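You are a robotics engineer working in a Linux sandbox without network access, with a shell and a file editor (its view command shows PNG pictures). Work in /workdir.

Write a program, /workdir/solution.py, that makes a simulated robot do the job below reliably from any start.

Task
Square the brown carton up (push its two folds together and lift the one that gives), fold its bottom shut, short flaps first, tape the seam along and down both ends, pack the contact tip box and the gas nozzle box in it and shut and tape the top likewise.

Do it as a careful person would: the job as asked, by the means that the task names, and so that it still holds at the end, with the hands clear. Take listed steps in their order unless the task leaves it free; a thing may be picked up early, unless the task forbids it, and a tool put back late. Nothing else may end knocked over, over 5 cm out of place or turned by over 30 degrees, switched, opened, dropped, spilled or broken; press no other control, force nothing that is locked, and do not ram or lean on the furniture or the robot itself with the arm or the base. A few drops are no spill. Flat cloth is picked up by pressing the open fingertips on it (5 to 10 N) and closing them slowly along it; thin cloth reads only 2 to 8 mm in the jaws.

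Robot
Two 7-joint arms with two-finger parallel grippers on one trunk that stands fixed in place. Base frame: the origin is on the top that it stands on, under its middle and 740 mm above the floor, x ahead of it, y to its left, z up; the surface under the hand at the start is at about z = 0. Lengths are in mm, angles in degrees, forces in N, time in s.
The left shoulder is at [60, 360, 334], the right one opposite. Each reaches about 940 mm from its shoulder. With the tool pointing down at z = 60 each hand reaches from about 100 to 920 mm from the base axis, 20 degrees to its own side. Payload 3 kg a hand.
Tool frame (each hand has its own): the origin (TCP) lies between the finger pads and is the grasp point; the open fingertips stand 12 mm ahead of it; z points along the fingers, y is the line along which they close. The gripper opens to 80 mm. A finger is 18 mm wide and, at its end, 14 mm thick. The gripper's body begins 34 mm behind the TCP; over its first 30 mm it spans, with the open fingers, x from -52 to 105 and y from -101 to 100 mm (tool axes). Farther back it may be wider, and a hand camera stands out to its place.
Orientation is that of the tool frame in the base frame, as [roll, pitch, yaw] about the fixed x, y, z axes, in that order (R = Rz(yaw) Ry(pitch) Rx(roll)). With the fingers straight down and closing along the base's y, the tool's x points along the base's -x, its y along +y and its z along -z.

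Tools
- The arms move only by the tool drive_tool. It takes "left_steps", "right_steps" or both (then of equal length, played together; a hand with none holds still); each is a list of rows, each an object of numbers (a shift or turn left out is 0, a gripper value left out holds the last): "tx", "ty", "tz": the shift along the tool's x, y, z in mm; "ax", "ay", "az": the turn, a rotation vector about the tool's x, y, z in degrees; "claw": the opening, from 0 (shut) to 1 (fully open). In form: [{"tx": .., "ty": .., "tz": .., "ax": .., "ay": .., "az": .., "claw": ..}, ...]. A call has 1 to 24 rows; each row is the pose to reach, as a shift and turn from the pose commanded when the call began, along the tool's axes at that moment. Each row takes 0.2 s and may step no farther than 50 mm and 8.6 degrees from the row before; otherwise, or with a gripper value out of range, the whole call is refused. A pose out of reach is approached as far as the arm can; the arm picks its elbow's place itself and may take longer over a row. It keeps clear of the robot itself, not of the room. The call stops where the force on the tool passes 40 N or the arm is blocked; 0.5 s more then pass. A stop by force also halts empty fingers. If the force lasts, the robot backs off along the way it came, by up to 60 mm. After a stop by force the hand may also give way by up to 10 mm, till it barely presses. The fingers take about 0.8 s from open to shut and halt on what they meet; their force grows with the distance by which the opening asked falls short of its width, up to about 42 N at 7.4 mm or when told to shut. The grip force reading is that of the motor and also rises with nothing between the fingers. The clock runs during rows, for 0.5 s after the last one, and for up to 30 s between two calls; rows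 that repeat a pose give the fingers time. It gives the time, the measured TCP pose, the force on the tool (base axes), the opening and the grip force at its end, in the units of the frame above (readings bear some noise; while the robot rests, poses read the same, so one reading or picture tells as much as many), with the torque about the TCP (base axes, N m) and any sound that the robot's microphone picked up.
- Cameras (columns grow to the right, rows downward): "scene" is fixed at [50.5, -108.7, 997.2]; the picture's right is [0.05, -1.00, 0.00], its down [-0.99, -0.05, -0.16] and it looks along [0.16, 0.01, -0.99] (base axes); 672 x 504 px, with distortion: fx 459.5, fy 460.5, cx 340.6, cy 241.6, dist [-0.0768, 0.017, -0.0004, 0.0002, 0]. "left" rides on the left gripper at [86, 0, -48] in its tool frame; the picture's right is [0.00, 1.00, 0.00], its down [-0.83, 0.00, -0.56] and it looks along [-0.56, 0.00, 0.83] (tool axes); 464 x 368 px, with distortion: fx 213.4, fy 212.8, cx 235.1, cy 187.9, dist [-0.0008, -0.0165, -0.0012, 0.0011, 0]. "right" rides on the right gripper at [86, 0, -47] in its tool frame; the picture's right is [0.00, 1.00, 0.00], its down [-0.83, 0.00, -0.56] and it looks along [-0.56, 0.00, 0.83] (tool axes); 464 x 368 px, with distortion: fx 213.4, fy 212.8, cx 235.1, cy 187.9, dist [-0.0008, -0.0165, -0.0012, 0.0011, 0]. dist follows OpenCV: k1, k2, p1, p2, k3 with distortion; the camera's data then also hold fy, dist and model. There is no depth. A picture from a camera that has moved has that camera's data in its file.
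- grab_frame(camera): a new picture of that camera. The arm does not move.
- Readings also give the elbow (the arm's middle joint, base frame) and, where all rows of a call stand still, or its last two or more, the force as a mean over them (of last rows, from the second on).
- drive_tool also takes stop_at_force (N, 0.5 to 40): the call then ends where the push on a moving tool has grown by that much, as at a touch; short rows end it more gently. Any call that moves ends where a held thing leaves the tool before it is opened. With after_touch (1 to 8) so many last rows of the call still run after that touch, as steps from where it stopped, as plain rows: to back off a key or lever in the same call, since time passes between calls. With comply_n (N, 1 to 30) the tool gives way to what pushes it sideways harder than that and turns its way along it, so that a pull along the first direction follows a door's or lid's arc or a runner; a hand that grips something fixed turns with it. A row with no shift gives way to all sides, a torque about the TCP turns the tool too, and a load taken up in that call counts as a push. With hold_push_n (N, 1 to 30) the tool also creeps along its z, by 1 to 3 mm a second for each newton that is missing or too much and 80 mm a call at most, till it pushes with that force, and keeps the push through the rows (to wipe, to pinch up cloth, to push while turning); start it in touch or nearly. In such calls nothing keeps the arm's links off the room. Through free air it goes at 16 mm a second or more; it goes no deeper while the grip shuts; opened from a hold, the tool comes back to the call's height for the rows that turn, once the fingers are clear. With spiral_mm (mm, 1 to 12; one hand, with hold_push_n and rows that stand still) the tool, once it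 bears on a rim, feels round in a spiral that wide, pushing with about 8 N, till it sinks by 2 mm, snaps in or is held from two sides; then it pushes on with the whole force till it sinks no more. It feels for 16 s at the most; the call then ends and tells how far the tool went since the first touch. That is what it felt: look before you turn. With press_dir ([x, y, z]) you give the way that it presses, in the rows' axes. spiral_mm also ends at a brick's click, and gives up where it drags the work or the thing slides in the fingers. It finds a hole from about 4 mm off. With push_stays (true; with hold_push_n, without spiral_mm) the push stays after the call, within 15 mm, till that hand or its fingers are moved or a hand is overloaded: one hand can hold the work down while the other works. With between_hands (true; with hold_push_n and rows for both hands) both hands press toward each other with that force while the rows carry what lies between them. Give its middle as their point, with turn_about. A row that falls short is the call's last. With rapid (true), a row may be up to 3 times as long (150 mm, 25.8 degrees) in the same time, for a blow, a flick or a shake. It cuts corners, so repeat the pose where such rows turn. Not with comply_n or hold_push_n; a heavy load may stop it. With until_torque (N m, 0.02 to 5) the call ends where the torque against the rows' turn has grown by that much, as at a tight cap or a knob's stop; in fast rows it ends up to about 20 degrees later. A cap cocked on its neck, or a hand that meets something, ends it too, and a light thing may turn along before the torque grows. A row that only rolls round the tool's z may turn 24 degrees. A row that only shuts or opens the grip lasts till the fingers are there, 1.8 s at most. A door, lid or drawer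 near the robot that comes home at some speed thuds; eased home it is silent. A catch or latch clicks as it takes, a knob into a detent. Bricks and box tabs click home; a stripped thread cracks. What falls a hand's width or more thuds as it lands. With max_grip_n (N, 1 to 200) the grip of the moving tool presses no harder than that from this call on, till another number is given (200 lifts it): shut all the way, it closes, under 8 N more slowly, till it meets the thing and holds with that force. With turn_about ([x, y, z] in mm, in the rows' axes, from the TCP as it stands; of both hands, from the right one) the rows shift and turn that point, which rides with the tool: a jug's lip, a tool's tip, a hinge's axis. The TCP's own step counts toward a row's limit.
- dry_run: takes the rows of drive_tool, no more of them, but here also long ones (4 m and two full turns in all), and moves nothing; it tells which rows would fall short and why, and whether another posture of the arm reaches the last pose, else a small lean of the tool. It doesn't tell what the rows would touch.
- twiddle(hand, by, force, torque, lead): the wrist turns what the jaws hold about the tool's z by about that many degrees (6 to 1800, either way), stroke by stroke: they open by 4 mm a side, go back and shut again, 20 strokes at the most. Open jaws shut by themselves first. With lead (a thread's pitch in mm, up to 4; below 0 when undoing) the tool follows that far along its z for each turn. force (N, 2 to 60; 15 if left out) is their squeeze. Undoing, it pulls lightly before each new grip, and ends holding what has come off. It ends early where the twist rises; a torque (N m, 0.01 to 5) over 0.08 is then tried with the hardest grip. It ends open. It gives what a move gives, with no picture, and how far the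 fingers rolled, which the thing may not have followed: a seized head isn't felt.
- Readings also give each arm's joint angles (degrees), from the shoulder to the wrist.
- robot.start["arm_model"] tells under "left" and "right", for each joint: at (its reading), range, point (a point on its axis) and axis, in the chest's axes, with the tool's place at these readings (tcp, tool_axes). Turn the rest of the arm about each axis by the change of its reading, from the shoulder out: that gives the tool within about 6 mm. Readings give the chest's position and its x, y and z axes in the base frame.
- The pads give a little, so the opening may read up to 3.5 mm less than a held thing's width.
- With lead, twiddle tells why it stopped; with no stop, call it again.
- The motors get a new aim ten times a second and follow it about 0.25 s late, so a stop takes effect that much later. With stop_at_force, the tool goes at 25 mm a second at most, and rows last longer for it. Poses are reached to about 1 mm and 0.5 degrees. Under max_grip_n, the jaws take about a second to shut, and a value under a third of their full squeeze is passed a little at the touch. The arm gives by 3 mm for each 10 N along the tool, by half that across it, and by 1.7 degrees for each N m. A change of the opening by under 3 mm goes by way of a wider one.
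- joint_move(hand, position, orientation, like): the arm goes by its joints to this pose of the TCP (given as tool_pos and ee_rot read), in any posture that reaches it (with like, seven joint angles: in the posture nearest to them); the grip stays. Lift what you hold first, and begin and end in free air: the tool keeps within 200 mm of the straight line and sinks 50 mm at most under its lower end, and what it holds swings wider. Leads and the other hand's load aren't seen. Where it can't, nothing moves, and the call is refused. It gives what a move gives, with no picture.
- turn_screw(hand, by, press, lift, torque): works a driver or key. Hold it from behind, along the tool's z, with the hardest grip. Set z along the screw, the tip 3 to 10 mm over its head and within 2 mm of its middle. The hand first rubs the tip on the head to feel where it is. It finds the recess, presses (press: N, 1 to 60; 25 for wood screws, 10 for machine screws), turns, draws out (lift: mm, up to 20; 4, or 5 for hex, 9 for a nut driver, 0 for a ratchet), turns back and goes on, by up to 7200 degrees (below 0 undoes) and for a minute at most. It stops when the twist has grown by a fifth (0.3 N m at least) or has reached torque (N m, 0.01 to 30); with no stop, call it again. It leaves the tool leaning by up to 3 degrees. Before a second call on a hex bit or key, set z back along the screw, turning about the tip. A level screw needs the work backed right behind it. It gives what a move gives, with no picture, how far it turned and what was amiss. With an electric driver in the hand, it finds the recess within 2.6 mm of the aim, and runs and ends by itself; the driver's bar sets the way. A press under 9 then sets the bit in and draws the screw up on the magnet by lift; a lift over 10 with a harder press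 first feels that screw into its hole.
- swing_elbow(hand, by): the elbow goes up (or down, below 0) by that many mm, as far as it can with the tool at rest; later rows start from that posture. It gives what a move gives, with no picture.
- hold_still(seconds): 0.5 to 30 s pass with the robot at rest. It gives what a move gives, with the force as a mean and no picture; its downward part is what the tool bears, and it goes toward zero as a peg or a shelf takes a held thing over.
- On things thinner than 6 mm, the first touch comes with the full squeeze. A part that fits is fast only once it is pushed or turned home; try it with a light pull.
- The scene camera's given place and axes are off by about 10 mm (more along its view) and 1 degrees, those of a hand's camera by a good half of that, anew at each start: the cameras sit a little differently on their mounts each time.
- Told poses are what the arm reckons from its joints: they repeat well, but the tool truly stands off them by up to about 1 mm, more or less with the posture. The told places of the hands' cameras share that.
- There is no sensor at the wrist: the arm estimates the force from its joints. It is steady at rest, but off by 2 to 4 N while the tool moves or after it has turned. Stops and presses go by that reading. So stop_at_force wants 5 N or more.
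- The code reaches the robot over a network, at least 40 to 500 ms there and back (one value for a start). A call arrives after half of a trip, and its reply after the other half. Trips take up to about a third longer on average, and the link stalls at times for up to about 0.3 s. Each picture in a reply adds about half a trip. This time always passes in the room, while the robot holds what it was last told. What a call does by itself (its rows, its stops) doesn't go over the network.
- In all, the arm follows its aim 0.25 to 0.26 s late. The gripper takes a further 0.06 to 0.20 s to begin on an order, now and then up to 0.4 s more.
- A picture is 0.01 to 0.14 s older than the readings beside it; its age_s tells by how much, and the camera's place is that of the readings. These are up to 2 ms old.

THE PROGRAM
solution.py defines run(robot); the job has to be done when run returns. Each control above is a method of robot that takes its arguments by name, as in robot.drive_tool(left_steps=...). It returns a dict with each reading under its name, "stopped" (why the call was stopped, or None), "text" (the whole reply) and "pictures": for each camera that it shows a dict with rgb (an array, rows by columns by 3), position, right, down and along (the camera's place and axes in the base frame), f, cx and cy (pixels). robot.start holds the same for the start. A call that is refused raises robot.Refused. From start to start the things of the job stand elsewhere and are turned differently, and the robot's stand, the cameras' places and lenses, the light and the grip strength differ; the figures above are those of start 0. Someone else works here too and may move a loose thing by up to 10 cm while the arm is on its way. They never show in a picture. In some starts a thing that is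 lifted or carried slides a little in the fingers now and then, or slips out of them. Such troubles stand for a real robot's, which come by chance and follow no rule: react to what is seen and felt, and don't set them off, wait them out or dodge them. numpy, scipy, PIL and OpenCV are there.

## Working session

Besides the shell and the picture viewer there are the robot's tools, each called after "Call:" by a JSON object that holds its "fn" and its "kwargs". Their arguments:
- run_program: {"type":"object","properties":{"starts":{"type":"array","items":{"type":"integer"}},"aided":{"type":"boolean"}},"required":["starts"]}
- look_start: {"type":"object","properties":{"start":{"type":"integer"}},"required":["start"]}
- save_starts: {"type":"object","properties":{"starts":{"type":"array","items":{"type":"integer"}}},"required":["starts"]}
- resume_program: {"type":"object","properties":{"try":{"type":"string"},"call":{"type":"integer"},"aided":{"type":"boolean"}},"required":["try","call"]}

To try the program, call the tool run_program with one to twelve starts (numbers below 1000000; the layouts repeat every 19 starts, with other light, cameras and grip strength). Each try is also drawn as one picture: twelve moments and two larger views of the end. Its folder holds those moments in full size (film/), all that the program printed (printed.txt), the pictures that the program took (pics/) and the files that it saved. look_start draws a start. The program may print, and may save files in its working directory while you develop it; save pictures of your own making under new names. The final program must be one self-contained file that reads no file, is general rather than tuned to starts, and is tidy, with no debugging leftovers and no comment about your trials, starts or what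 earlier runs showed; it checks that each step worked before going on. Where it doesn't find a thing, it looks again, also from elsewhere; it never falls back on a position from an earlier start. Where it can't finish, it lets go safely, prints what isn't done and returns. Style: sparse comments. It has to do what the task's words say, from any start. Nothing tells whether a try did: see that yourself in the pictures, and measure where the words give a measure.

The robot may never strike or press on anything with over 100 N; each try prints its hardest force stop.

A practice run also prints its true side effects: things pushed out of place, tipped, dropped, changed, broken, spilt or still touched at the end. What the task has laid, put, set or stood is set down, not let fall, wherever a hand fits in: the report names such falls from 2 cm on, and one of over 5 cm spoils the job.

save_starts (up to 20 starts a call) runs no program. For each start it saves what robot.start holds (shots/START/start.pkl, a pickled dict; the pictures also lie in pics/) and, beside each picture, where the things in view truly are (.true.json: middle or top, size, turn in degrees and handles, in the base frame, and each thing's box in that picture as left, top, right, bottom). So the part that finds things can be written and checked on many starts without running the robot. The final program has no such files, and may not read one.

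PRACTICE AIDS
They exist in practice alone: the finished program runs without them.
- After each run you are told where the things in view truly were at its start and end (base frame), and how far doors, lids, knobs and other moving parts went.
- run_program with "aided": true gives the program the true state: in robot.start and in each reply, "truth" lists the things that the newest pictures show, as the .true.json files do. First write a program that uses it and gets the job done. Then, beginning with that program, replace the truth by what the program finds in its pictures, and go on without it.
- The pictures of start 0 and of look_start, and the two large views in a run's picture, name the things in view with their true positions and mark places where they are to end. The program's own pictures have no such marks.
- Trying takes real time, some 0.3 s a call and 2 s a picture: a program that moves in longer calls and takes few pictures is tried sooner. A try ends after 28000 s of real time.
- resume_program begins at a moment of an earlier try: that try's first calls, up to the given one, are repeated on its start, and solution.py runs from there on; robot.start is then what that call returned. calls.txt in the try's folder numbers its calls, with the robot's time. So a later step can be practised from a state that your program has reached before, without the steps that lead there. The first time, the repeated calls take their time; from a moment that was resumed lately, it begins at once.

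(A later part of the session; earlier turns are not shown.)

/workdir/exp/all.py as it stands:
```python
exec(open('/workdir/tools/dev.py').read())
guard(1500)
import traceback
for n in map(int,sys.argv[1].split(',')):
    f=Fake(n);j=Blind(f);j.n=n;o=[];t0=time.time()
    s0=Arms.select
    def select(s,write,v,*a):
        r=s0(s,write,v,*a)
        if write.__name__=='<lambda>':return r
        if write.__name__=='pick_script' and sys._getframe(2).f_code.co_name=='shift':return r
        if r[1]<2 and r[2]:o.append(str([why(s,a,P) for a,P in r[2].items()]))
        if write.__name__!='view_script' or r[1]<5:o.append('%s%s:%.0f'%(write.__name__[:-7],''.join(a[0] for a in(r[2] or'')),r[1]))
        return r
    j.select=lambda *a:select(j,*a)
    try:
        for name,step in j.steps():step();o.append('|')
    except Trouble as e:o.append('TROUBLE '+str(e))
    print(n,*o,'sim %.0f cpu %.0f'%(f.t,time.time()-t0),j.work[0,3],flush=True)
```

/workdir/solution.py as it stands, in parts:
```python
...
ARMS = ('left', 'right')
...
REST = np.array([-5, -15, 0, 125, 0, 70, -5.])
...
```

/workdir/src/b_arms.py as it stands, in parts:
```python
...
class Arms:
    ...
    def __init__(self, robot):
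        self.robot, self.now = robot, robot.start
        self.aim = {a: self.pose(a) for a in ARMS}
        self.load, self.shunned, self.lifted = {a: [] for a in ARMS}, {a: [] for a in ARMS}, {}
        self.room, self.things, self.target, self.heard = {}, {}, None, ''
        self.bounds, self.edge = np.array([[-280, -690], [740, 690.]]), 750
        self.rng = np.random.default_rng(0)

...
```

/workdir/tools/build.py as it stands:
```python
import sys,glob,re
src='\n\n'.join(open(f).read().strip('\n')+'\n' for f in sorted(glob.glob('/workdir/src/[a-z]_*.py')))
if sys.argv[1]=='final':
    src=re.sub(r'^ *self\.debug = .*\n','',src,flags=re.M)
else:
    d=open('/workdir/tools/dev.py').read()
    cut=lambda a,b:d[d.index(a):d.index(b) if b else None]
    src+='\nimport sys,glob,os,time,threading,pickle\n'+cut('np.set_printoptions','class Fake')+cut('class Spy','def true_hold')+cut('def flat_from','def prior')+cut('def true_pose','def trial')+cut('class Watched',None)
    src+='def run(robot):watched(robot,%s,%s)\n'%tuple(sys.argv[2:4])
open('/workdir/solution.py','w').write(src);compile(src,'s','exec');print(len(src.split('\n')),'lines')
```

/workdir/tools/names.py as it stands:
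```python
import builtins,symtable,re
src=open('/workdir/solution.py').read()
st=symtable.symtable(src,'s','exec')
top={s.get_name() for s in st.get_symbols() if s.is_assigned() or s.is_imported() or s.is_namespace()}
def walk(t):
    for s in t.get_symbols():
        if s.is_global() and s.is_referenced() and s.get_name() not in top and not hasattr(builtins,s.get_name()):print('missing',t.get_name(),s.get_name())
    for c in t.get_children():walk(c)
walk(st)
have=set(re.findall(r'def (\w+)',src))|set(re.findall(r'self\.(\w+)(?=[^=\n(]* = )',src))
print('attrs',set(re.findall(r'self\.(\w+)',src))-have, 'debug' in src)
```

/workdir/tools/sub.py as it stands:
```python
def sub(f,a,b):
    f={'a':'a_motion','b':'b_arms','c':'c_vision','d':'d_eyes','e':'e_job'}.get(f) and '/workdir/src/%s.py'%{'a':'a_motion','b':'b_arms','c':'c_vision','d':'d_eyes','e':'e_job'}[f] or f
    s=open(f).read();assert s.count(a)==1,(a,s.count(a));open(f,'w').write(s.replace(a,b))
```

View /workdir/m.png

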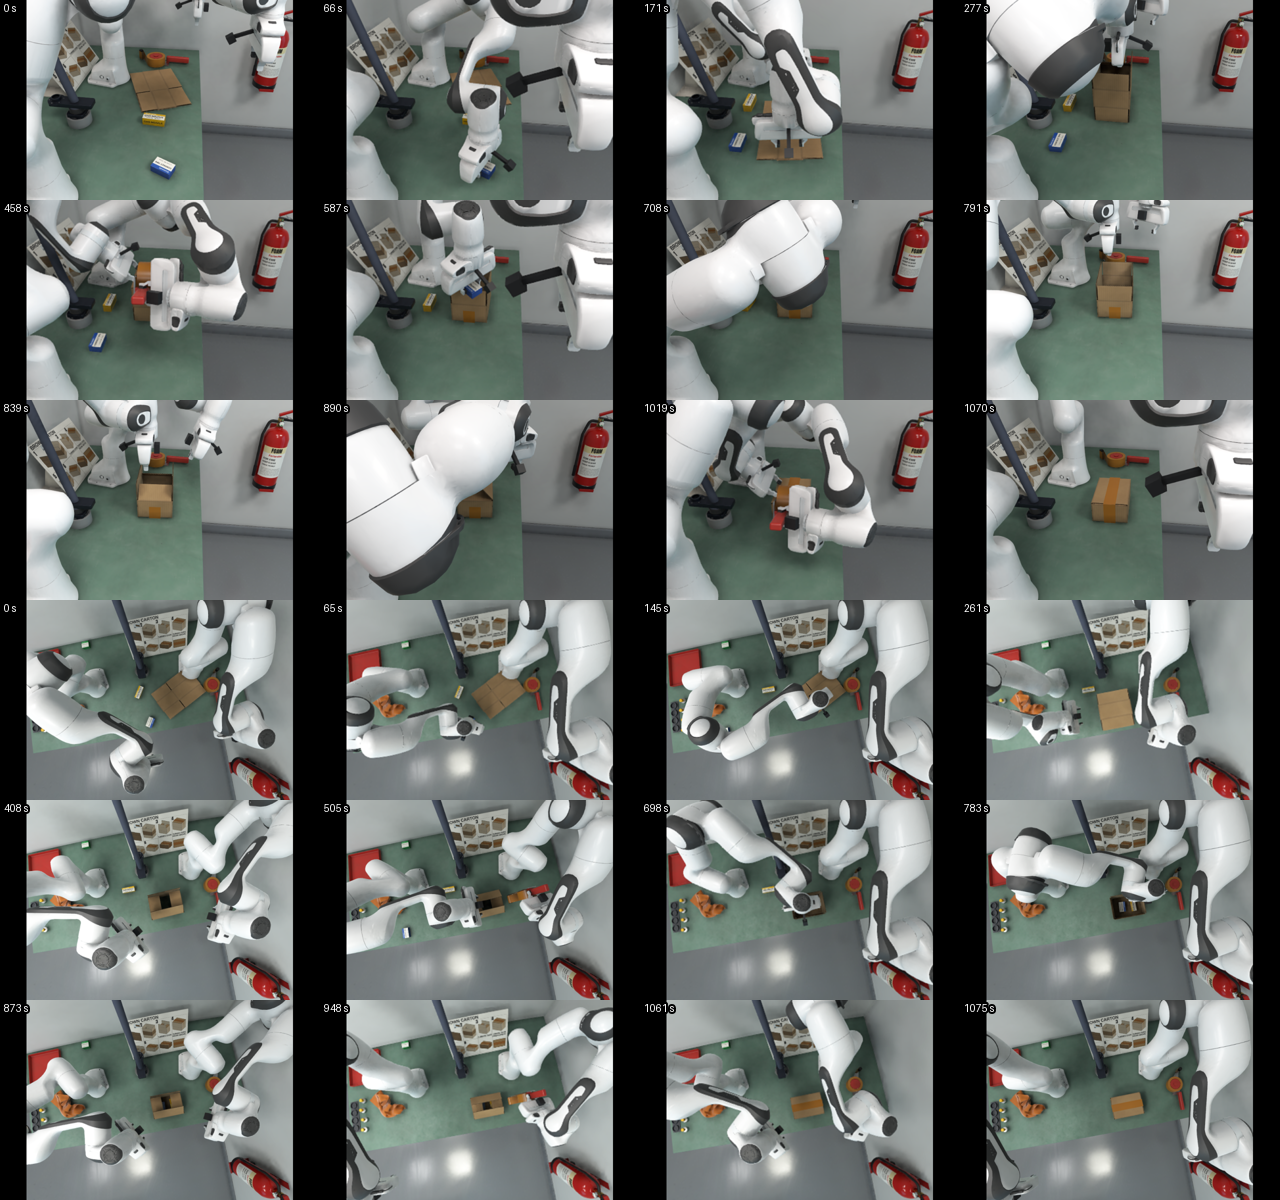

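View /workdir/m2.png

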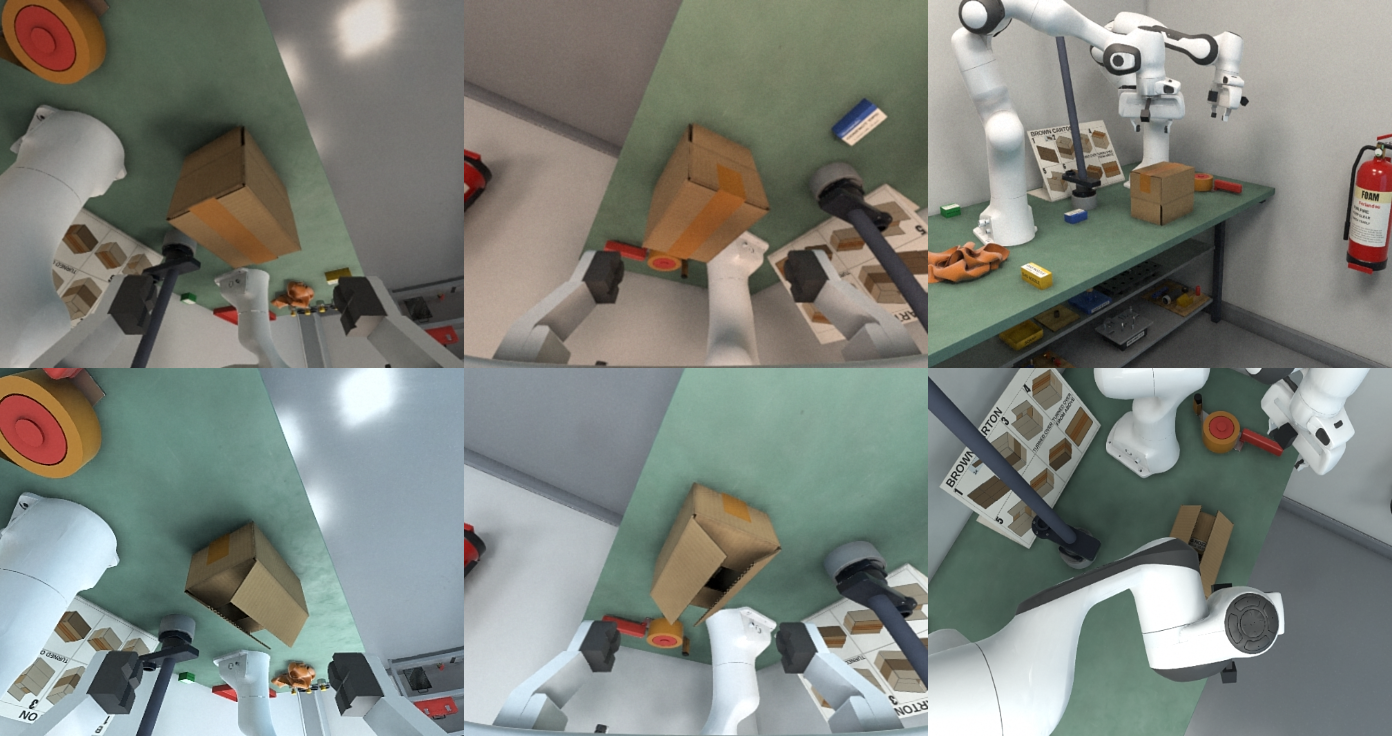

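```bash
cd /workdir && python3 - <<'E'
exec(open('/workdir/tools/sub.py').read())
sub('b',"self.load, self.shunned, self.lifted = {a: [] for a in ARMS}, {a: [] for a in ARMS}, {}","self.load, self.shunned, self.lifted = {a: [] for a in ARMS}, {a: [] for a in ARMS}, {a: REST for a in ARMS}")
E
(timeout 150 python3 exp/all.py 0,8,18 > /tmp/a1 2>&1 & timeout 150 python3 exp/all.py 1,11,16,4 > /tmp/a2 2>&1; wait); cat /tmp/a1 /tmp/a2 | cut -c1-520; python3 tools/build.py final; python3 tools/names.py; cp solution.py final_C.py; cp -r src src_C
```

```text
0 | | pickr:4 putr:9 | pickl:13 putl:13 pickr:13 putr:13 | dragl:12 squarelr:6 squarelr:6 | rolllr:14 | shortl:8 shortr:11 first_longlr:14 second_longr:13 | pickl:4 tapelr:8 putl:9 | rolllr:11 | pickr:14 packr:14 pickl:14 packl:7 | shortl:5 shortr:14 first_longlr:14 second_longr:13 | pickl:10 tapelr:5 putl:9 | pickr:13 putr:3 | sim 817 cpu 55 288.0
8 | | pickr:4 putr:9 | pickr:14 putr:14 pickl:9 putl:9 | dragl:12 squarelr:6 squarelr:6 | rolllr:14 | shortl:8 shortr:11 first_longlr:14 second_longr:13 | pickl:14 tapelr:9 putl:13 | rolllr:7 | pickr:14 packr:14 pickl:9 packl:5 | shortr:7 shortr:14 first_longlr:13 second_longr:13 | pickl:14 tapelr:7 putl:14 | pickr:13 putr:7 | sim 845 cpu 64 264.0
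1 | | | pickr:9 putr:9 | dragr:13 squarelr:5 squarelr:5 | rolllr:8 | shortl:7 shortr:9 first_longlr:14 second_longr:13 | pickl:7 tapelr:8 putl:6 | rolllr:8 | pickr:11 packr:13 pickl:7 packl:6 | shortl:4 shortr:14 first_longlr:14 second_longr:13 | pickl:9 tapelr:9 putl:7 | | sim 718 cpu 64 273.0
11 | | | pickl:9 putl:14 pickl:14 putl:6 | dragr:14 squarelr:6 squarelr:6 | rolllr:9 | shortl:8 shortr:11 first_longlr:14 second_longr:13 | pickl:14 tapelr:13 putl:13 | rolllr:7 | pickl:13 packl:13 pickr:12 packr:14 | shortr:7 shortr:14 first_longlr:14 second_longr:13 | pickl:14 tapelr:11 putl:13 | | sim 759 cpu 50 288.0
1641 lines
attrs set() False
```

Call:
{"fn": "run_program", "kwargs": {"starts": [304,324,349,369,392,412,435,448,474,479,510,518], "aided": false}}

```text
start 304: the program ran to its end; ended at 1003 s after 602 calls; force stops 0; side effects: none; picture: runs/052_start304/film.png
truly, at the start (base frame, mm): contact tip box middle [228.0, 131.0, 14.0], turned -118.0 degrees; brown carton inside top [127.0, -211.0, 74.0], turned -65.0 degrees; gas nozzle box middle [312.0, 36.0, 18.0], turned 96.0 degrees; leaflet middle [545.0, -143.0, 128.0], turned -84.0 degrees; red tape gun middle [150.0, -508.0, 29.0], turned -9.0 degrees; brown carton right top flap middle [305.0, -315.0, 4.0], turned to -0.0 degrees (shut 90.0, open 0.0); brown carton right wall middle [235.0, -348.0, 4.0], turned to 2.0 degrees (shut 90.0, open 0.0); brown carton back top flap middle [296.0, -286.0, 11.0], turned to 0.0 degrees (shut 90.0, open 0.0); brown carton back wall middle [222.0, -321.0, 11.0], turned to 178.0 degrees (shut 90.0, open 0.0); brown carton back bottom flap middle [149.0, -356.0, 11.0], turned to 0.0 degrees (shut 90.0, open 0.0)
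truly, at the end (base frame, mm): brown carton middle [356.0, 131.0, 48.0], turned -90.0 degrees; leaflet middle [545.0, -143.0, 128.0], turned -84.0 degrees; drive roller box middle [695.0, 400.0, 16.0], turned -90.0 degrees
truly, parts that move: brown carton right top flap turns from 90 (shut) to 0 (open) degrees: -0 at the start, -0 to 104.3 on the way, 89.9 at the end; brown carton right wall turns from 90 (shut) to 0 (open) degrees: 2 at the start, 2 to 133.5 on the way, 89.8 at the end; brown carton back top flap turns from 90 (shut) to 0 (open) degrees: 0 at the start, -0.3 to 90.3 on the way, 90.2 at the end; brown carton back wall turns from 90 (shut) to 0 (open) degrees: 178 at the start, 46.5 to 178 on the way, 90.2 at the end; brown carton back bottom flap turns from 90 (shut) to 0 (open) degrees: 0 at the start, -1.5 to 90.4 on the way, 89.8 at the end; brown carton front top flap turns from 90 (shut) to 0 (open) degrees: 0 at the start, 0 to 90.3 on the way, 90.2 at the end; brown carton left top flap turns from 90 (shut) to 0 (open) degrees: 0 at the start, -0.7 to 105.5 on the way, 89.9 at the end; brown carton front bottom flap turns from 90 (shut) to 0 (open) degrees: 0 at the start, -0.6 to 90.3 on the way, 89.8 at the end
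The carton is squared, packed, and taped at the bottom and the top.

start 324: the program ran to its end; ended at 846 s after 503 calls; force stops 0; side effects: none; picture: runs/052_start324/film.png
truly, at the start (base frame, mm): brown carton middle [248.0, 112.0, 2.0], turned 87.0 degrees; contact tip box middle [249.0, -139.0, 14.0], turned 136.0 degrees; brown carton inside top [287.0, 110.0, 74.0], turned 87.0 degrees; gas nozzle box middle [96.0, -111.0, 18.0], turned 31.0 degrees; brown carton right bottom flap middle [334.0, 277.0, 4.0], turned to -0.0 degrees (shut 90.0, open 0.0); brown carton back bottom flap middle [336.0, 247.0, 11.0], turned to 0.0 degrees (shut 90.0, open 0.0); brown carton back wall middle [255.0, 251.0, 11.0], turned to 178.0 degrees (shut 90.0, open 0.0); brown carton front bottom flap middle [329.0, 107.0, 2.0], turned to 0.0 degrees (shut 90.0, open 0.0)
truly, at the end (base frame, mm): brown carton middle [200.0, 130.0, 47.0], turned 91.0 degrees
truly, parts that move: brown carton right bottom flap turns from 90 (shut) to 0 (open) degrees: -0 at the start, -0 to 107.1 on the way, 89.7 at the end; brown carton back bottom flap turns from 90 (shut) to 0 (open) degrees: 0 at the start, -0.7 to 90.4 on the way, 90 at the end; brown carton back wall turns from 90 (shut) to 0 (open) degrees: 178 at the start, 46 to 178 on the way, 90.2 at the end; brown carton front bottom flap turns from 90 (shut) to 0 (open) degrees: 0 at the start, -1.4 to 90.3 on the way, 90.1 at the end; brown carton left bottom flap turns from 90 (shut) to 0 (open) degrees: 0 at the start, 0 to 105.5 on the way, 89.7 at the end; brown carton left wall turns from 90 (shut) to 0 (open) degrees: 2 at the start, 2 to 134 on the way, 89.8 at the end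; brown carton back top flap turns from 90 (shut) to 0 (open) degrees: 0 at the start, 0 to 90.3 on the way, 90.2 at the end; brown carton front top flap turns from 90 (shut) to 0 (open) degrees: 0 at the start, -0.5 to 90.3 on the way, 90.3 at the end
The carton is squared, packed, and taped at the bottom and the top.

start 349: the program ran to its end; ended at 1109 s after 610 calls; force stops 1, the hardest at 40 N; side effects: none; picture: runs/052_start349/film.png
truly, at the start (base frame, mm): contact tip box middle [154.0, -220.0, 14.0], turned 167.0 degrees; brown carton inside top [196.0, 168.0, 74.0], turned 21.0 degrees; gas nozzle box middle [101.0, -29.0, 18.0], turned -88.0 degrees; red tape gun middle [246.0, 475.0, 29.0], turned 180.0 degrees; brown carton back top flap middle [283.0, 331.0, 11.0], turned to 0.0 degrees (shut 90.0, open 0.0); brown carton back wall middle [312.0, 255.0, 11.0], turned to 178.0 degrees (shut 90.0, open 0.0); brown carton front top flap middle [152.0, 280.0, 2.0], turned to 0.0 degrees (shut 90.0, open 0.0); brown carton right bottom flap middle [368.0, 194.0, 4.0], turned to -0.0 degrees (shut 90.0, open 0.0); brown carton back bottom flap middle [342.0, 180.0, 11.0], turned to 0.0 degrees (shut 90.0, open 0.0); brown carton left top flap middle [126.0, 266.0, 8.0], turned to 0.0 degrees (shut 90.0, open 0.0); brown carton left wall middle [154.0, 194.0, 8.0], turned to 2.0 degrees (shut 90.0, open 0.0); brown carton front bottom flap middle [211.0, 129.0, 2.0], turned to 0.0 degrees (shut 90.0, open 0.0)
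truly, at the end (base frame, mm): brown carton middle [213.0, 126.0, 47.0], turned 93.0 degrees; brown carton right top flap middle [281.0, 195.0, 89.0], turned to 89.9 degrees (shut 90.0, open 0.0)
truly, parts that move: brown carton back top flap turns from 90 (shut) to 0 (open) degrees: 0 at the start, 0 to 90.3 on the way, 90.2 at the end; brown carton back wall turns from 90 (shut) to 0 (open) degrees: 178 at the start, 46.5 to 178 on the way, 90.2 at the end; brown carton front top flap turns from 90 (shut) to 0 (open) degrees: 0 at the start, -0.4 to 90.3 on the way, 90.3 at the end; brown carton right bottom flap turns from 90 (shut) to 0 (open) degrees: -0 at the start, -0 to 106.5 on the way, 89.7 at the end; brown carton back bottom flap turns from 90 (shut) to 0 (open) degrees: 0 at the start, -0.5 to 90.3 on the way, 90 at the end; brown carton left top flap turns from 90 (shut) to 0 (open) degrees: 0 at the start, 0 to 104.9 on the way, 89.9 at the end; brown carton left wall turns from 90 (shut) to 0 (open) degrees: 2 at the start, 2 to 133.5 on the way, 89.8 at the end; brown carton front bottom flap turns from 90 (shut) to 0 (open) degrees: 0 at the start, -1.4 to 90.4 on the way, 89.7 at the end
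The carton is squared, packed, and taped at the bottom and the top.

start 369: the program ran to its end; ended at 1086 s after 571 calls; force stops 0; side effects: none; picture: runs/052_start369/film.png
truly, at the start (base frame, mm): brown carton middle [99.0, -182.0, 2.0], turned -84.0 degrees; contact tip box middle [357.0, 13.0, 14.0], turned 70.0 degrees; brown carton inside top [59.0, -186.0, 74.0], turned -84.0 degrees; gas nozzle box middle [130.0, 36.0, 18.0], turned 38.0 degrees; leaflet middle [555.0, -158.0, 128.0], turned -104.0 degrees; red tape gun middle [139.0, -520.0, 29.0], turned 3.0 degrees; brown carton back top flap middle [195.0, -312.0, 11.0], turned to 0.0 degrees (shut 90.0, open 0.0)
truly, at the end (base frame, mm): brown carton middle [332.0, 121.0, 48.0], turned -90.0 degrees; leaflet middle [555.0, -158.0, 128.0], turned -104.0 degrees; drive roller box middle [695.0, 400.0, 16.0], turned -90.0 degrees
truly, parts that move: brown carton back top flap turns from 90 (shut) to 0 (open) degrees: 0 at the start, -0.5 to 90.3 on the way, 90.2 at the end; brown carton front top flap turns from 90 (shut) to 0 (open) degrees: 0 at the start, 0 to 90.3 on the way, 90.2 at the end; brown carton left top flap turns from 90 (shut) to 0 (open) degrees: 0 at the start, -0.8 to 105 on the way, 89.9 at the end; brown carton back wall turns from 90 (shut) to 0 (open) degrees: 178 at the start, 46.3 to 178 on the way, 90.2 at the end; brown carton back bottom flap turns from 90 (shut) to 0 (open) degrees: 0 at the start, -1.7 to 90.4 on the way, 89.7 at the end; brown carton front bottom flap turns from 90 (shut) to 0 (open) degrees: 0 at the start, -0.6 to 90.3 on the way, 89.8 at the end; brown carton left bottom flap turns from 90 (shut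) to 0 (open) degrees: 0 at the start, 0 to 106 on the way, 89.6 at the end; brown carton left wall turns from 90 (shut) to 0 (open) degrees: 2 at the start, 2 to 133.7 on the way, 89.8 at the end
The carton is squared, packed, and taped at the bottom and the top.

start 392: the program ran to its end; ended at 1098 s after 531 calls; force stops 0; side effects: none; picture: runs/052_start392/film.png
truly, at the start (base frame, mm): contact tip box middle [378.0, -155.0, 14.0], turned 23.0 degrees; brown carton inside top [194.0, 160.0, 74.0], turned 10.0 degrees; gas nozzle box middle [146.0, -80.0, 18.0], turned -98.0 degrees; red tape gun middle [246.0, 475.0, 29.0], turned 180.0 degrees; brown carton back top flap middle [311.0, 303.0, 11.0], turned to 0.0 degrees (shut 90.0, open 0.0); brown carton right wall middle [355.0, 228.0, 4.0], turned to 2.0 degrees (shut 90.0, open 0.0); brown carton back wall middle [325.0, 223.0, 11.0], turned to 178.0 degrees (shut 90.0, open 0.0)
truly, at the end (base frame, mm): brown carton middle [215.0, 130.0, 47.0], turned 91.0 degrees; brown carton right top flap middle [286.0, 197.0, 89.0], turned to 89.9 degrees (shut 90.0, open 0.0)
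truly, parts that move: brown carton back top flap turns from 90 (shut) to 0 (open) degrees: 0 at the start, -0.4 to 90.4 on the way, 90.1 at the end; brown carton right wall turns from 90 (shut) to 0 (open) degrees: 2 at the start, 2 to 133.4 on the way, 89.8 at the end; brown carton back wall turns from 90 (shut) to 0 (open) degrees: 178 at the start, 46.6 to 178 on the way, 90.2 at the end; brown carton back bottom flap turns from 90 (shut) to 0 (open) degrees: 0 at the start, -0.8 to 90.3 on the way, 90.1 at the end; brown carton right bottom flap turns from 90 (shut) to 0 (open) degrees: -0 at the start, -0 to 106.7 on the way, 89.8 at the end; brown carton right top flap turns from 90 (shut) to 0 (open) degrees: -0 at the start, -0.9 to 106 on the way, 89.9 at the end; brown carton front top flap turns from 90 (shut) to 0 (open) degrees: 0 at the start, -0.3 to 90.3 on the way, 90.3 at the end; brown carton front bottom flap turns from 90 (shut) to 0 (open) degrees: 0 at the start, -0.8 to 90.4 on the way, 89.8 at the end
The carton is squared, packed, and taped at the bottom and the top.

start 412: the program ran to its end; ended at 1004 s after 598 calls; force stops 0; side effects: none; picture: runs/052_start412/film.png
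truly, at the start (base frame, mm): brown carton middle [291.0, 247.0, 2.0], turned 155.0 degrees; contact tip box middle [359.0, -116.0, 14.0], turned -52.0 degrees; brown carton inside top [308.0, 282.0, 74.0], turned 155.0 degrees; gas nozzle box middle [276.0, 11.0, 18.0], turned 128.0 degrees; brown carton left top flap middle [285.0, 164.0, 8.0], turned to 0.0 degrees (shut 90.0, open 0.0); red tape gun middle [322.0, 507.0, 29.0], turned 170.0 degrees; brown carton left wall middle [318.0, 234.0, 8.0], turned to 2.0 degrees (shut 90.0, open 0.0); brown carton front top flap middle [256.0, 173.0, 2.0], turned to 0.0 degrees (shut 90.0, open 0.0); brown carton left bottom flap middle [351.0, 304.0, 8.0], turned to 0.0 degrees (shut 90.0, open 0.0); brown carton front bottom flap middle [326.0, 320.0, 2.0], turned to 0.0 degrees (shut 90.0, open 0.0); brown carton back bottom flap middle [199.0, 380.0, 11.0], turned to 0.0 degrees (shut 90.0, open 0.0); brown carton back wall middle [164.0, 306.0, 11.0], turned to 178.0 degrees (shut 90.0, open 0.0); brown carton back top flap middle [130.0, 233.0, 11.0], turned to 0.0 degrees (shut 90.0, open 0.0)
truly, at the end (base frame, mm): brown carton middle [213.0, 127.0, 47.0], turned 90.0 degrees; brown carton right top flap middle [285.0, 193.0, 89.0], turned to 89.9 degrees (shut 90.0, open 0.0)
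truly, parts that move: brown carton left top flap turns from 90 (shut) to 0 (open) degrees: 0 at the start, 0 to 105 on the way, 89.9 at the end; brown carton left wall turns from 90 (shut) to 0 (open) degrees: 2 at the start, 2 to 133.4 on the way, 89.7 at the end; brown carton front top flap turns from 90 (shut) to 0 (open) degrees: 0 at the start, -0.4 to 90.3 on the way, 90.3 at the end; brown carton left bottom flap turns from 90 (shut) to 0 (open) degrees: 0 at the start, 0 to 105.3 on the way, 89.6 at the end; brown carton front bottom flap turns from 90 (shut) to 0 (open) degrees: 0 at the start, -1.6 to 90.3 on the way, 89.3 at the end; brown carton back bottom flap turns from 90 (shut) to 0 (open) degrees: 0 at the start, -0.4 to 90.3 on the way, 89.7 at the end; brown carton back wall turns from 90 (shut) to 0 (open) degrees: 178 at the start, 46.6 to 178 on the way, 90.3 at the end; brown carton back top flap turns from 90 (shut) to 0 (open) degrees: 0 at the start, 0 to 90.3 on the way, 90.2 at the end
The carton is squared, packed, and taped at the bottom and the top.

start 435: the program ran to its end; ended at 843 s after 528 calls; force stops 0; side effects: none; picture: runs/052_start435/film.png
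truly, at the start (base frame, mm): brown carton middle [353.0, 46.0, 2.0], turned 163.0 degrees; contact tip box middle [297.0, -134.0, 14.0], turned -72.0 degrees; brown carton inside top [365.0, 84.0, 74.0], turned 163.0 degrees; gas nozzle box middle [420.0, -169.0, 18.0], turned 137.0 degrees; brown carton left bottom flap middle [405.0, 111.0, 8.0], turned to 0.0 degrees (shut 90.0, open 0.0); brown carton front bottom flap middle [377.0, 124.0, 2.0], turned to 0.0 degrees (shut 90.0, open 0.0); brown carton left wall middle [382.0, 37.0, 8.0], turned to 2.0 degrees (shut 90.0, open 0.0); brown carton left top flap middle [358.0, -37.0, 8.0], turned to 0.0 degrees (shut 90.0, open 0.0)
truly, at the end (base frame, mm): brown carton middle [216.0, 133.0, 47.0], turned 90.0 degrees; brown carton right top flap middle [288.0, 199.0, 89.0], turned to 89.9 degrees (shut 90.0, open 0.0); red tape gun middle [308.0, 405.0, 29.0], turned 161.0 degrees
truly, parts that move: brown carton left bottom flap turns from 90 (shut) to 0 (open) degrees: 0 at the start, 0 to 105.6 on the way, 89.6 at the end; brown carton front bottom flap turns from 90 (shut) to 0 (open) degrees: 0 at the start, -1.4 to 90.3 on the way, 90 at the end; brown carton left wall turns from 90 (shut) to 0 (open) degrees: 2 at the start, 2 to 132.9 on the way, 89.8 at the end; brown carton left top flap turns from 90 (shut) to 0 (open) degrees: 0 at the start, 0 to 105 on the way, 89.9 at the end; brown carton back bottom flap turns from 90 (shut) to 0 (open) degrees: 0 at the start, -1.1 to 90.3 on the way, 90 at the end; brown carton back wall turns from 90 (shut) to 0 (open) degrees: 178 at the start, 47.1 to 178 on the way, 90.2 at the end; brown carton front top flap turns from 90 (shut) to 0 (open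) degrees: 0 at the start, -0.3 to 90.3 on the way, 90.3 at the end; brown carton back top flap turns from 90 (shut) to 0 (open) degrees: 0 at the start, 0 to 90.3 on the way, 90.2 at the end
The carton is squared, packed, and taped at the bottom and the top.

start 448: the program ran to its end; ended at 917 s after 536 calls; force stops 0; side effects: tape gun on the floor; picture: runs/052_start448/film.png
truly, at the start (base frame, mm): contact tip box middle [373.0, -3.0, 14.0], turned 147.0 degrees; brown carton inside top [351.0, 164.0, 74.0], turned 74.0 degrees; gas nozzle box middle [274.0, -155.0, 18.0], turned -123.0 degrees; brown carton right bottom flap middle [433.0, 317.0, 4.0], turned to -0.0 degrees (shut 90.0, open 0.0); brown carton back bottom flap middle [429.0, 287.0, 11.0], turned to 0.0 degrees (shut 90.0, open 0.0); brown carton right wall middle [359.0, 339.0, 4.0], turned to 2.0 degrees (shut 90.0, open 0.0); brown carton back wall middle [350.0, 309.0, 11.0], turned to 178.0 degrees (shut 90.0, open 0.0); red tape gun middle [258.0, 488.0, 29.0], turned -178.0 degrees; brown carton back top flap middle [272.0, 331.0, 11.0], turned to 0.0 degrees (shut 90.0, open 0.0)
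truly, at the end (base frame, mm): brown carton middle [359.0, 132.0, 117.0], turned 90.0 degrees; contact tip box middle [120.0, -121.0, 14.0], turned 90.0 degrees; brown carton inside top [287.0, 131.0, 156.0], turned 90.0 degrees; gas nozzle box middle [95.0, 121.0, 18.0], turned 90.0 degrees; brown carton right bottom flap middle [287.0, 197.0, 158.0], turned to 89.9 degrees (shut 90.0, open 0.0); brown carton right wall middle [286.0, 233.0, 117.0], turned to 90.1 degrees (shut 90.0, open 0.0); brown carton front bottom flap middle [323.0, 131.0, 162.0], turned to 90.2 degrees (shut 90.0, open 0.0)
truly, parts that move: brown carton right bottom flap turns from 90 (shut) to 0 (open) degrees: -0 at the start, -0 to 106.6 on the way, 89.9 at the end; brown carton back bottom flap turns from 90 (shut) to 0 (open) degrees: 0 at the start, -0.2 to 90.3 on the way, 90.2 at the end; brown carton right wall turns from 90 (shut) to 0 (open) degrees: 2 at the start, 2 to 133.7 on the way, 90.1 at the end; brown carton back wall turns from 90 (shut) to 0 (open) degrees: 178 at the start, 46.3 to 178 on the way, 89.9 at the end; brown carton back top flap turns from 90 (shut) to 0 (open) degrees: 0 at the start, 0 to 1.9 on the way, 0.2 at the end; brown carton left bottom flap turns from 90 (shut) to 0 (open) degrees: 0 at the start, 0 to 104.6 on the way, 89.9 at the end; brown carton front bottom flap turns from 90 (shut) to 0 (open) degrees: 0 at the start, -0.8 to 90.3 on the way, 90.2 at the end; brown carton left wall turns from 90 (shut) to 0 (open) degrees: 2 at the start, 2 to 133.7 on the way, 90.1 at the end
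Stopped: cannot see the red tape gun. Not done: tape the bottom, stand it upright, pack the boxes, fold the top, tape the top, put the tape gun back.

start 474: the program ran to its end; ended at 807 s after 515 calls; force stops 0; side effects: none; picture: runs/052_start474/film.png
truly, at the start (base frame, mm): brown carton middle [242.0, 131.0, 2.0], turned 94.0 degrees; contact tip box middle [171.0, -107.0, 14.0], turned 162.0 degrees; brown carton inside top [282.0, 134.0, 74.0], turned 94.0 degrees; gas nozzle box middle [314.0, -93.0, 18.0], turned 44.0 degrees; red tape gun middle [317.0, 462.0, 29.0], turned 166.0 degrees; brown carton right bottom flap middle [307.0, 307.0, 4.0], turned to -0.0 degrees (shut 90.0, open 0.0); brown carton back bottom flap middle [313.0, 277.0, 11.0], turned to 0.0 degrees (shut 90.0, open 0.0); brown carton back wall middle [232.0, 271.0, 11.0], turned to 178.0 degrees (shut 90.0, open 0.0)
truly, at the end (base frame, mm): brown carton middle [214.0, 131.0, 47.0], turned 91.0 degrees; brown carton right top flap middle [285.0, 199.0, 89.0], turned to 89.9 degrees (shut 90.0, open 0.0); red tape gun middle [317.0, 462.0, 29.0], turned 166.0 degrees
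truly, parts that move: brown carton right bottom flap turns from 90 (shut) to 0 (open) degrees: -0 at the start, -0 to 106.7 on the way, 89.8 at the end; brown carton back bottom flap turns from 90 (shut) to 0 (open) degrees: 0 at the start, -0.8 to 90.3 on the way, 90.1 at the end; brown carton back wall turns from 90 (shut) to 0 (open) degrees: 178 at the start, 46.9 to 178 on the way, 90.2 at the end; brown carton front bottom flap turns from 90 (shut) to 0 (open) degrees: 0 at the start, -1.8 to 90.3 on the way, 89.9 at the end; brown carton left bottom flap turns from 90 (shut) to 0 (open) degrees: 0 at the start, 0 to 106.2 on the way, 89.7 at the end; brown carton left wall turns from 90 (shut) to 0 (open) degrees: 2 at the start, 2 to 133.1 on the way, 89.8 at the end; brown carton back top flap turns from 90 (shut) to 0 (open) degrees: 0 at the start, 0 to 90.4 on the way, 90.1 at the end; brown carton front top flap turns from 90 (shut) to 0 (open) degrees: 0 at the start, 0 to 90.3 on the way, 90.3 at the end
The carton is squared, packed, and taped at the bottom and the top.

start 479: the program ran to its end; ended at 941 s after 488 calls; force stops 0; side effects: none; picture: runs/052_start479/film.png
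truly, at the start (base frame, mm): brown carton middle [121.0, 173.0, 2.0], turned 62.0 degrees; contact tip box middle [37.0, -188.0, 14.0], turned -147.0 degrees; brown carton inside top [156.0, 154.0, 74.0], turned 62.0 degrees; gas nozzle box middle [270.0, -17.0, 18.0], turned -16.0 degrees; brown carton right bottom flap middle [269.0, 286.0, 4.0], turned to -0.0 degrees (shut 90.0, open 0.0); brown carton back bottom flap middle [258.0, 258.0, 11.0], turned to 0.0 degrees (shut 90.0, open 0.0); brown carton back wall middle [187.0, 296.0, 11.0], turned to 178.0 degrees (shut 90.0, open 0.0); red tape gun middle [110.0, 537.0, 29.0], turned 165.0 degrees; brown carton back top flap middle [115.0, 335.0, 11.0], turned to 0.0 degrees (shut 90.0, open 0.0)
truly, at the end (base frame, mm): brown carton middle [198.0, 124.0, 47.0], turned 93.0 degrees
truly, parts that move: brown carton right bottom flap turns from 90 (shut) to 0 (open) degrees: -0 at the start, -0 to 106.9 on the way, 89.6 at the end; brown carton back bottom flap turns from 90 (shut) to 0 (open) degrees: 0 at the start, -0.4 to 90.3 on the way, 89.9 at the end; brown carton back wall turns from 90 (shut) to 0 (open) degrees: 178 at the start, 46.5 to 178 on the way, 90.3 at the end; brown carton back top flap turns from 90 (shut) to 0 (open) degrees: 0 at the start, 0 to 90.3 on the way, 90.2 at the end; brown carton front bottom flap turns from 90 (shut) to 0 (open) degrees: 0 at the start, -1.2 to 90.3 on the way, 89.6 at the end; brown carton left bottom flap turns from 90 (shut) to 0 (open) degrees: 0 at the start, 0 to 105.1 on the way, 89.6 at the end; brown carton left wall turns from 90 (shut) to 0 (open) degrees: 2 at the start, 2 to 133.5 on the way, 89.7 at the end; brown carton front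 top flap turns from 90 (shut) to 0 (open) degrees: 0 at the start, -0.6 to 90.3 on the way, 90.3 at the end
The carton is squared, packed, and taped at the bottom and the top.

start 510: the program ran to its end; ended at 108 s after 67 calls; force stops 0; side effects: none; picture: runs/052_start510/film.png
truly, at the start (base frame, mm): contact tip box middle [147.0, 63.0, 14.0], turned -116.0 degrees; brown carton inside top [124.0, -170.0, 74.0], turned -85.0 degrees; gas nozzle box middle [271.0, 117.0, 18.0], turned -178.0 degrees; leaflet middle [555.0, -249.0, 128.0], turned -86.0 degrees; brown carton left top flap middle [238.0, -129.0, 8.0], turned to 0.0 degrees (shut 90.0, open 0.0); brown carton front top flap middle [244.0, -159.0, 2.0], turned to 0.0 degrees (shut 90.0, open 0.0); brown carton back top flap middle [256.0, -298.0, 11.0], turned to 0.0 degrees (shut 90.0, open 0.0); brown carton left wall middle [160.0, -136.0, 8.0], turned to 2.0 degrees (shut 90.0, open 0.0); brown carton back wall middle [175.0, -305.0, 11.0], turned to 178.0 degrees (shut 90.0, open 0.0); drive roller box middle [695.0, 300.0, 16.0], turned -90.0 degrees
truly, at the end (base frame, mm): brown carton middle [163.0, -166.0, 2.0], turned -85.0 degrees; contact tip box middle [147.0, 63.0, 14.0], turned -116.0 degrees; brown carton inside top [124.0, -170.0, 74.0], turned -85.0 degrees; gas nozzle box middle [271.0, 117.0, 18.0], turned -178.0 degrees; leaflet middle [555.0, -249.0, 128.0], turned -86.0 degrees; drive roller box middle [695.0, 300.0, 16.0], turned -90.0 degrees
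truly, parts that move: brown carton left top flap turns from 90 (shut) to 0 (open) degrees: 0 at the start, 0 to 0 on the way, 0 at the end; brown carton front top flap turns from 90 (shut) to 0 (open) degrees: 0 at the start, 0 to 0 on the way, 0 at the end; brown carton back top flap turns from 90 (shut) to 0 (open) degrees: 0 at the start, 0 to 0 on the way, 0 at the end; brown carton left wall turns from 90 (shut) to 0 (open) degrees: 2 at the start, 2 to 2 on the way, 2 at the end; brown carton back wall turns from 90 (shut) to 0 (open) degrees: 178 at the start, 178 to 178 on the way, 178 at the end
Stopped: the arms cannot follow the planned move. Not done: find the things, choose the work place, bring the tape gun over, make room, square the carton, stand it bottom up, fold the bottom, tape the bottom, stand it upright, pack the boxes, fold the top, tape the top, put the tape gun back.

start 518: the program ran to its end; ended at 916 s after 509 calls; force stops 0; side effects: none; picture: runs/052_start518/film.png
truly, at the start (base frame, mm): brown carton middle [318.0, 220.0, 2.0], turned 111.0 degrees; contact tip box middle [371.0, -207.0, 14.0], turned 156.0 degrees; brown carton inside top [355.0, 235.0, 74.0], turned 111.0 degrees; gas nozzle box middle [309.0, 28.0, 18.0], turned -4.0 degrees; brown carton back bottom flap middle [342.0, 380.0, 11.0], turned to 0.0 degrees (shut 90.0, open 0.0); brown carton front bottom flap middle [394.0, 250.0, 2.0], turned to 0.0 degrees (shut 90.0, open 0.0); brown carton left bottom flap middle [401.0, 221.0, 8.0], turned to 0.0 degrees (shut 90.0, open 0.0); brown carton back wall middle [267.0, 351.0, 11.0], turned to 178.0 degrees (shut 90.0, open 0.0); red tape gun middle [285.0, 554.0, 29.0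], turned 176.0 degrees; brown carton left wall middle [329.0, 192.0, 8.0], turned to 2.0 degrees (shut 90.0, open 0.0); brown carton back top flap middle [191.0, 321.0, 11.0], turned to 0.0 degrees (shut 90.0, open 0.0); brown carton left top flap middle [257.0, 164.0, 8.0], turned to 0.0 degrees (shut 90.0, open 0.0); brown carton front top flap middle [242.0, 191.0, 2.0], turned to 0.0 degrees (shut 90.0, open 0.0)
truly, at the end (base frame, mm): brown carton middle [213.0, 133.0, 47.0], turned 90.0 degrees; brown carton right top flap middle [285.0, 199.0, 89.0], turned to 89.9 degrees (shut 90.0, open 0.0)
truly, parts that move: brown carton back bottom flap turns from 90 (shut) to 0 (open) degrees: 0 at the start, -1.4 to 90.3 on the way, 90 at the end; brown carton front bottom flap turns from 90 (shut) to 0 (open) degrees: 0 at the start, -1.7 to 90.3 on the way, 90 at the end; brown carton left bottom flap turns from 90 (shut) to 0 (open) degrees: 0 at the start, 0 to 105.5 on the way, 89.6 at the end; brown carton back wall turns from 90 (shut) to 0 (open) degrees: 178 at the start, 46.7 to 178 on the way, 90.2 at the end; brown carton left wall turns from 90 (shut) to 0 (open) degrees: 2 at the start, 2 to 133.3 on the way, 89.8 at the end; brown carton back top flap turns from 90 (shut) to 0 (open) degrees: 0 at the start, 0 to 90.3 on the way, 90.2 at the end; brown carton left top flap turns from 90 (shut) to 0 (open) degrees: 0 at the start, 0 to 105.4 on the way, 89.9 at the end; brown carton front top flap turns from 90 (shut) to 0 (open) degrees: 0 at the start, -0.3 to 90.3 on the way, 90.3 at the end
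The carton is squared, packed, and taped at the bottom and the top.
```

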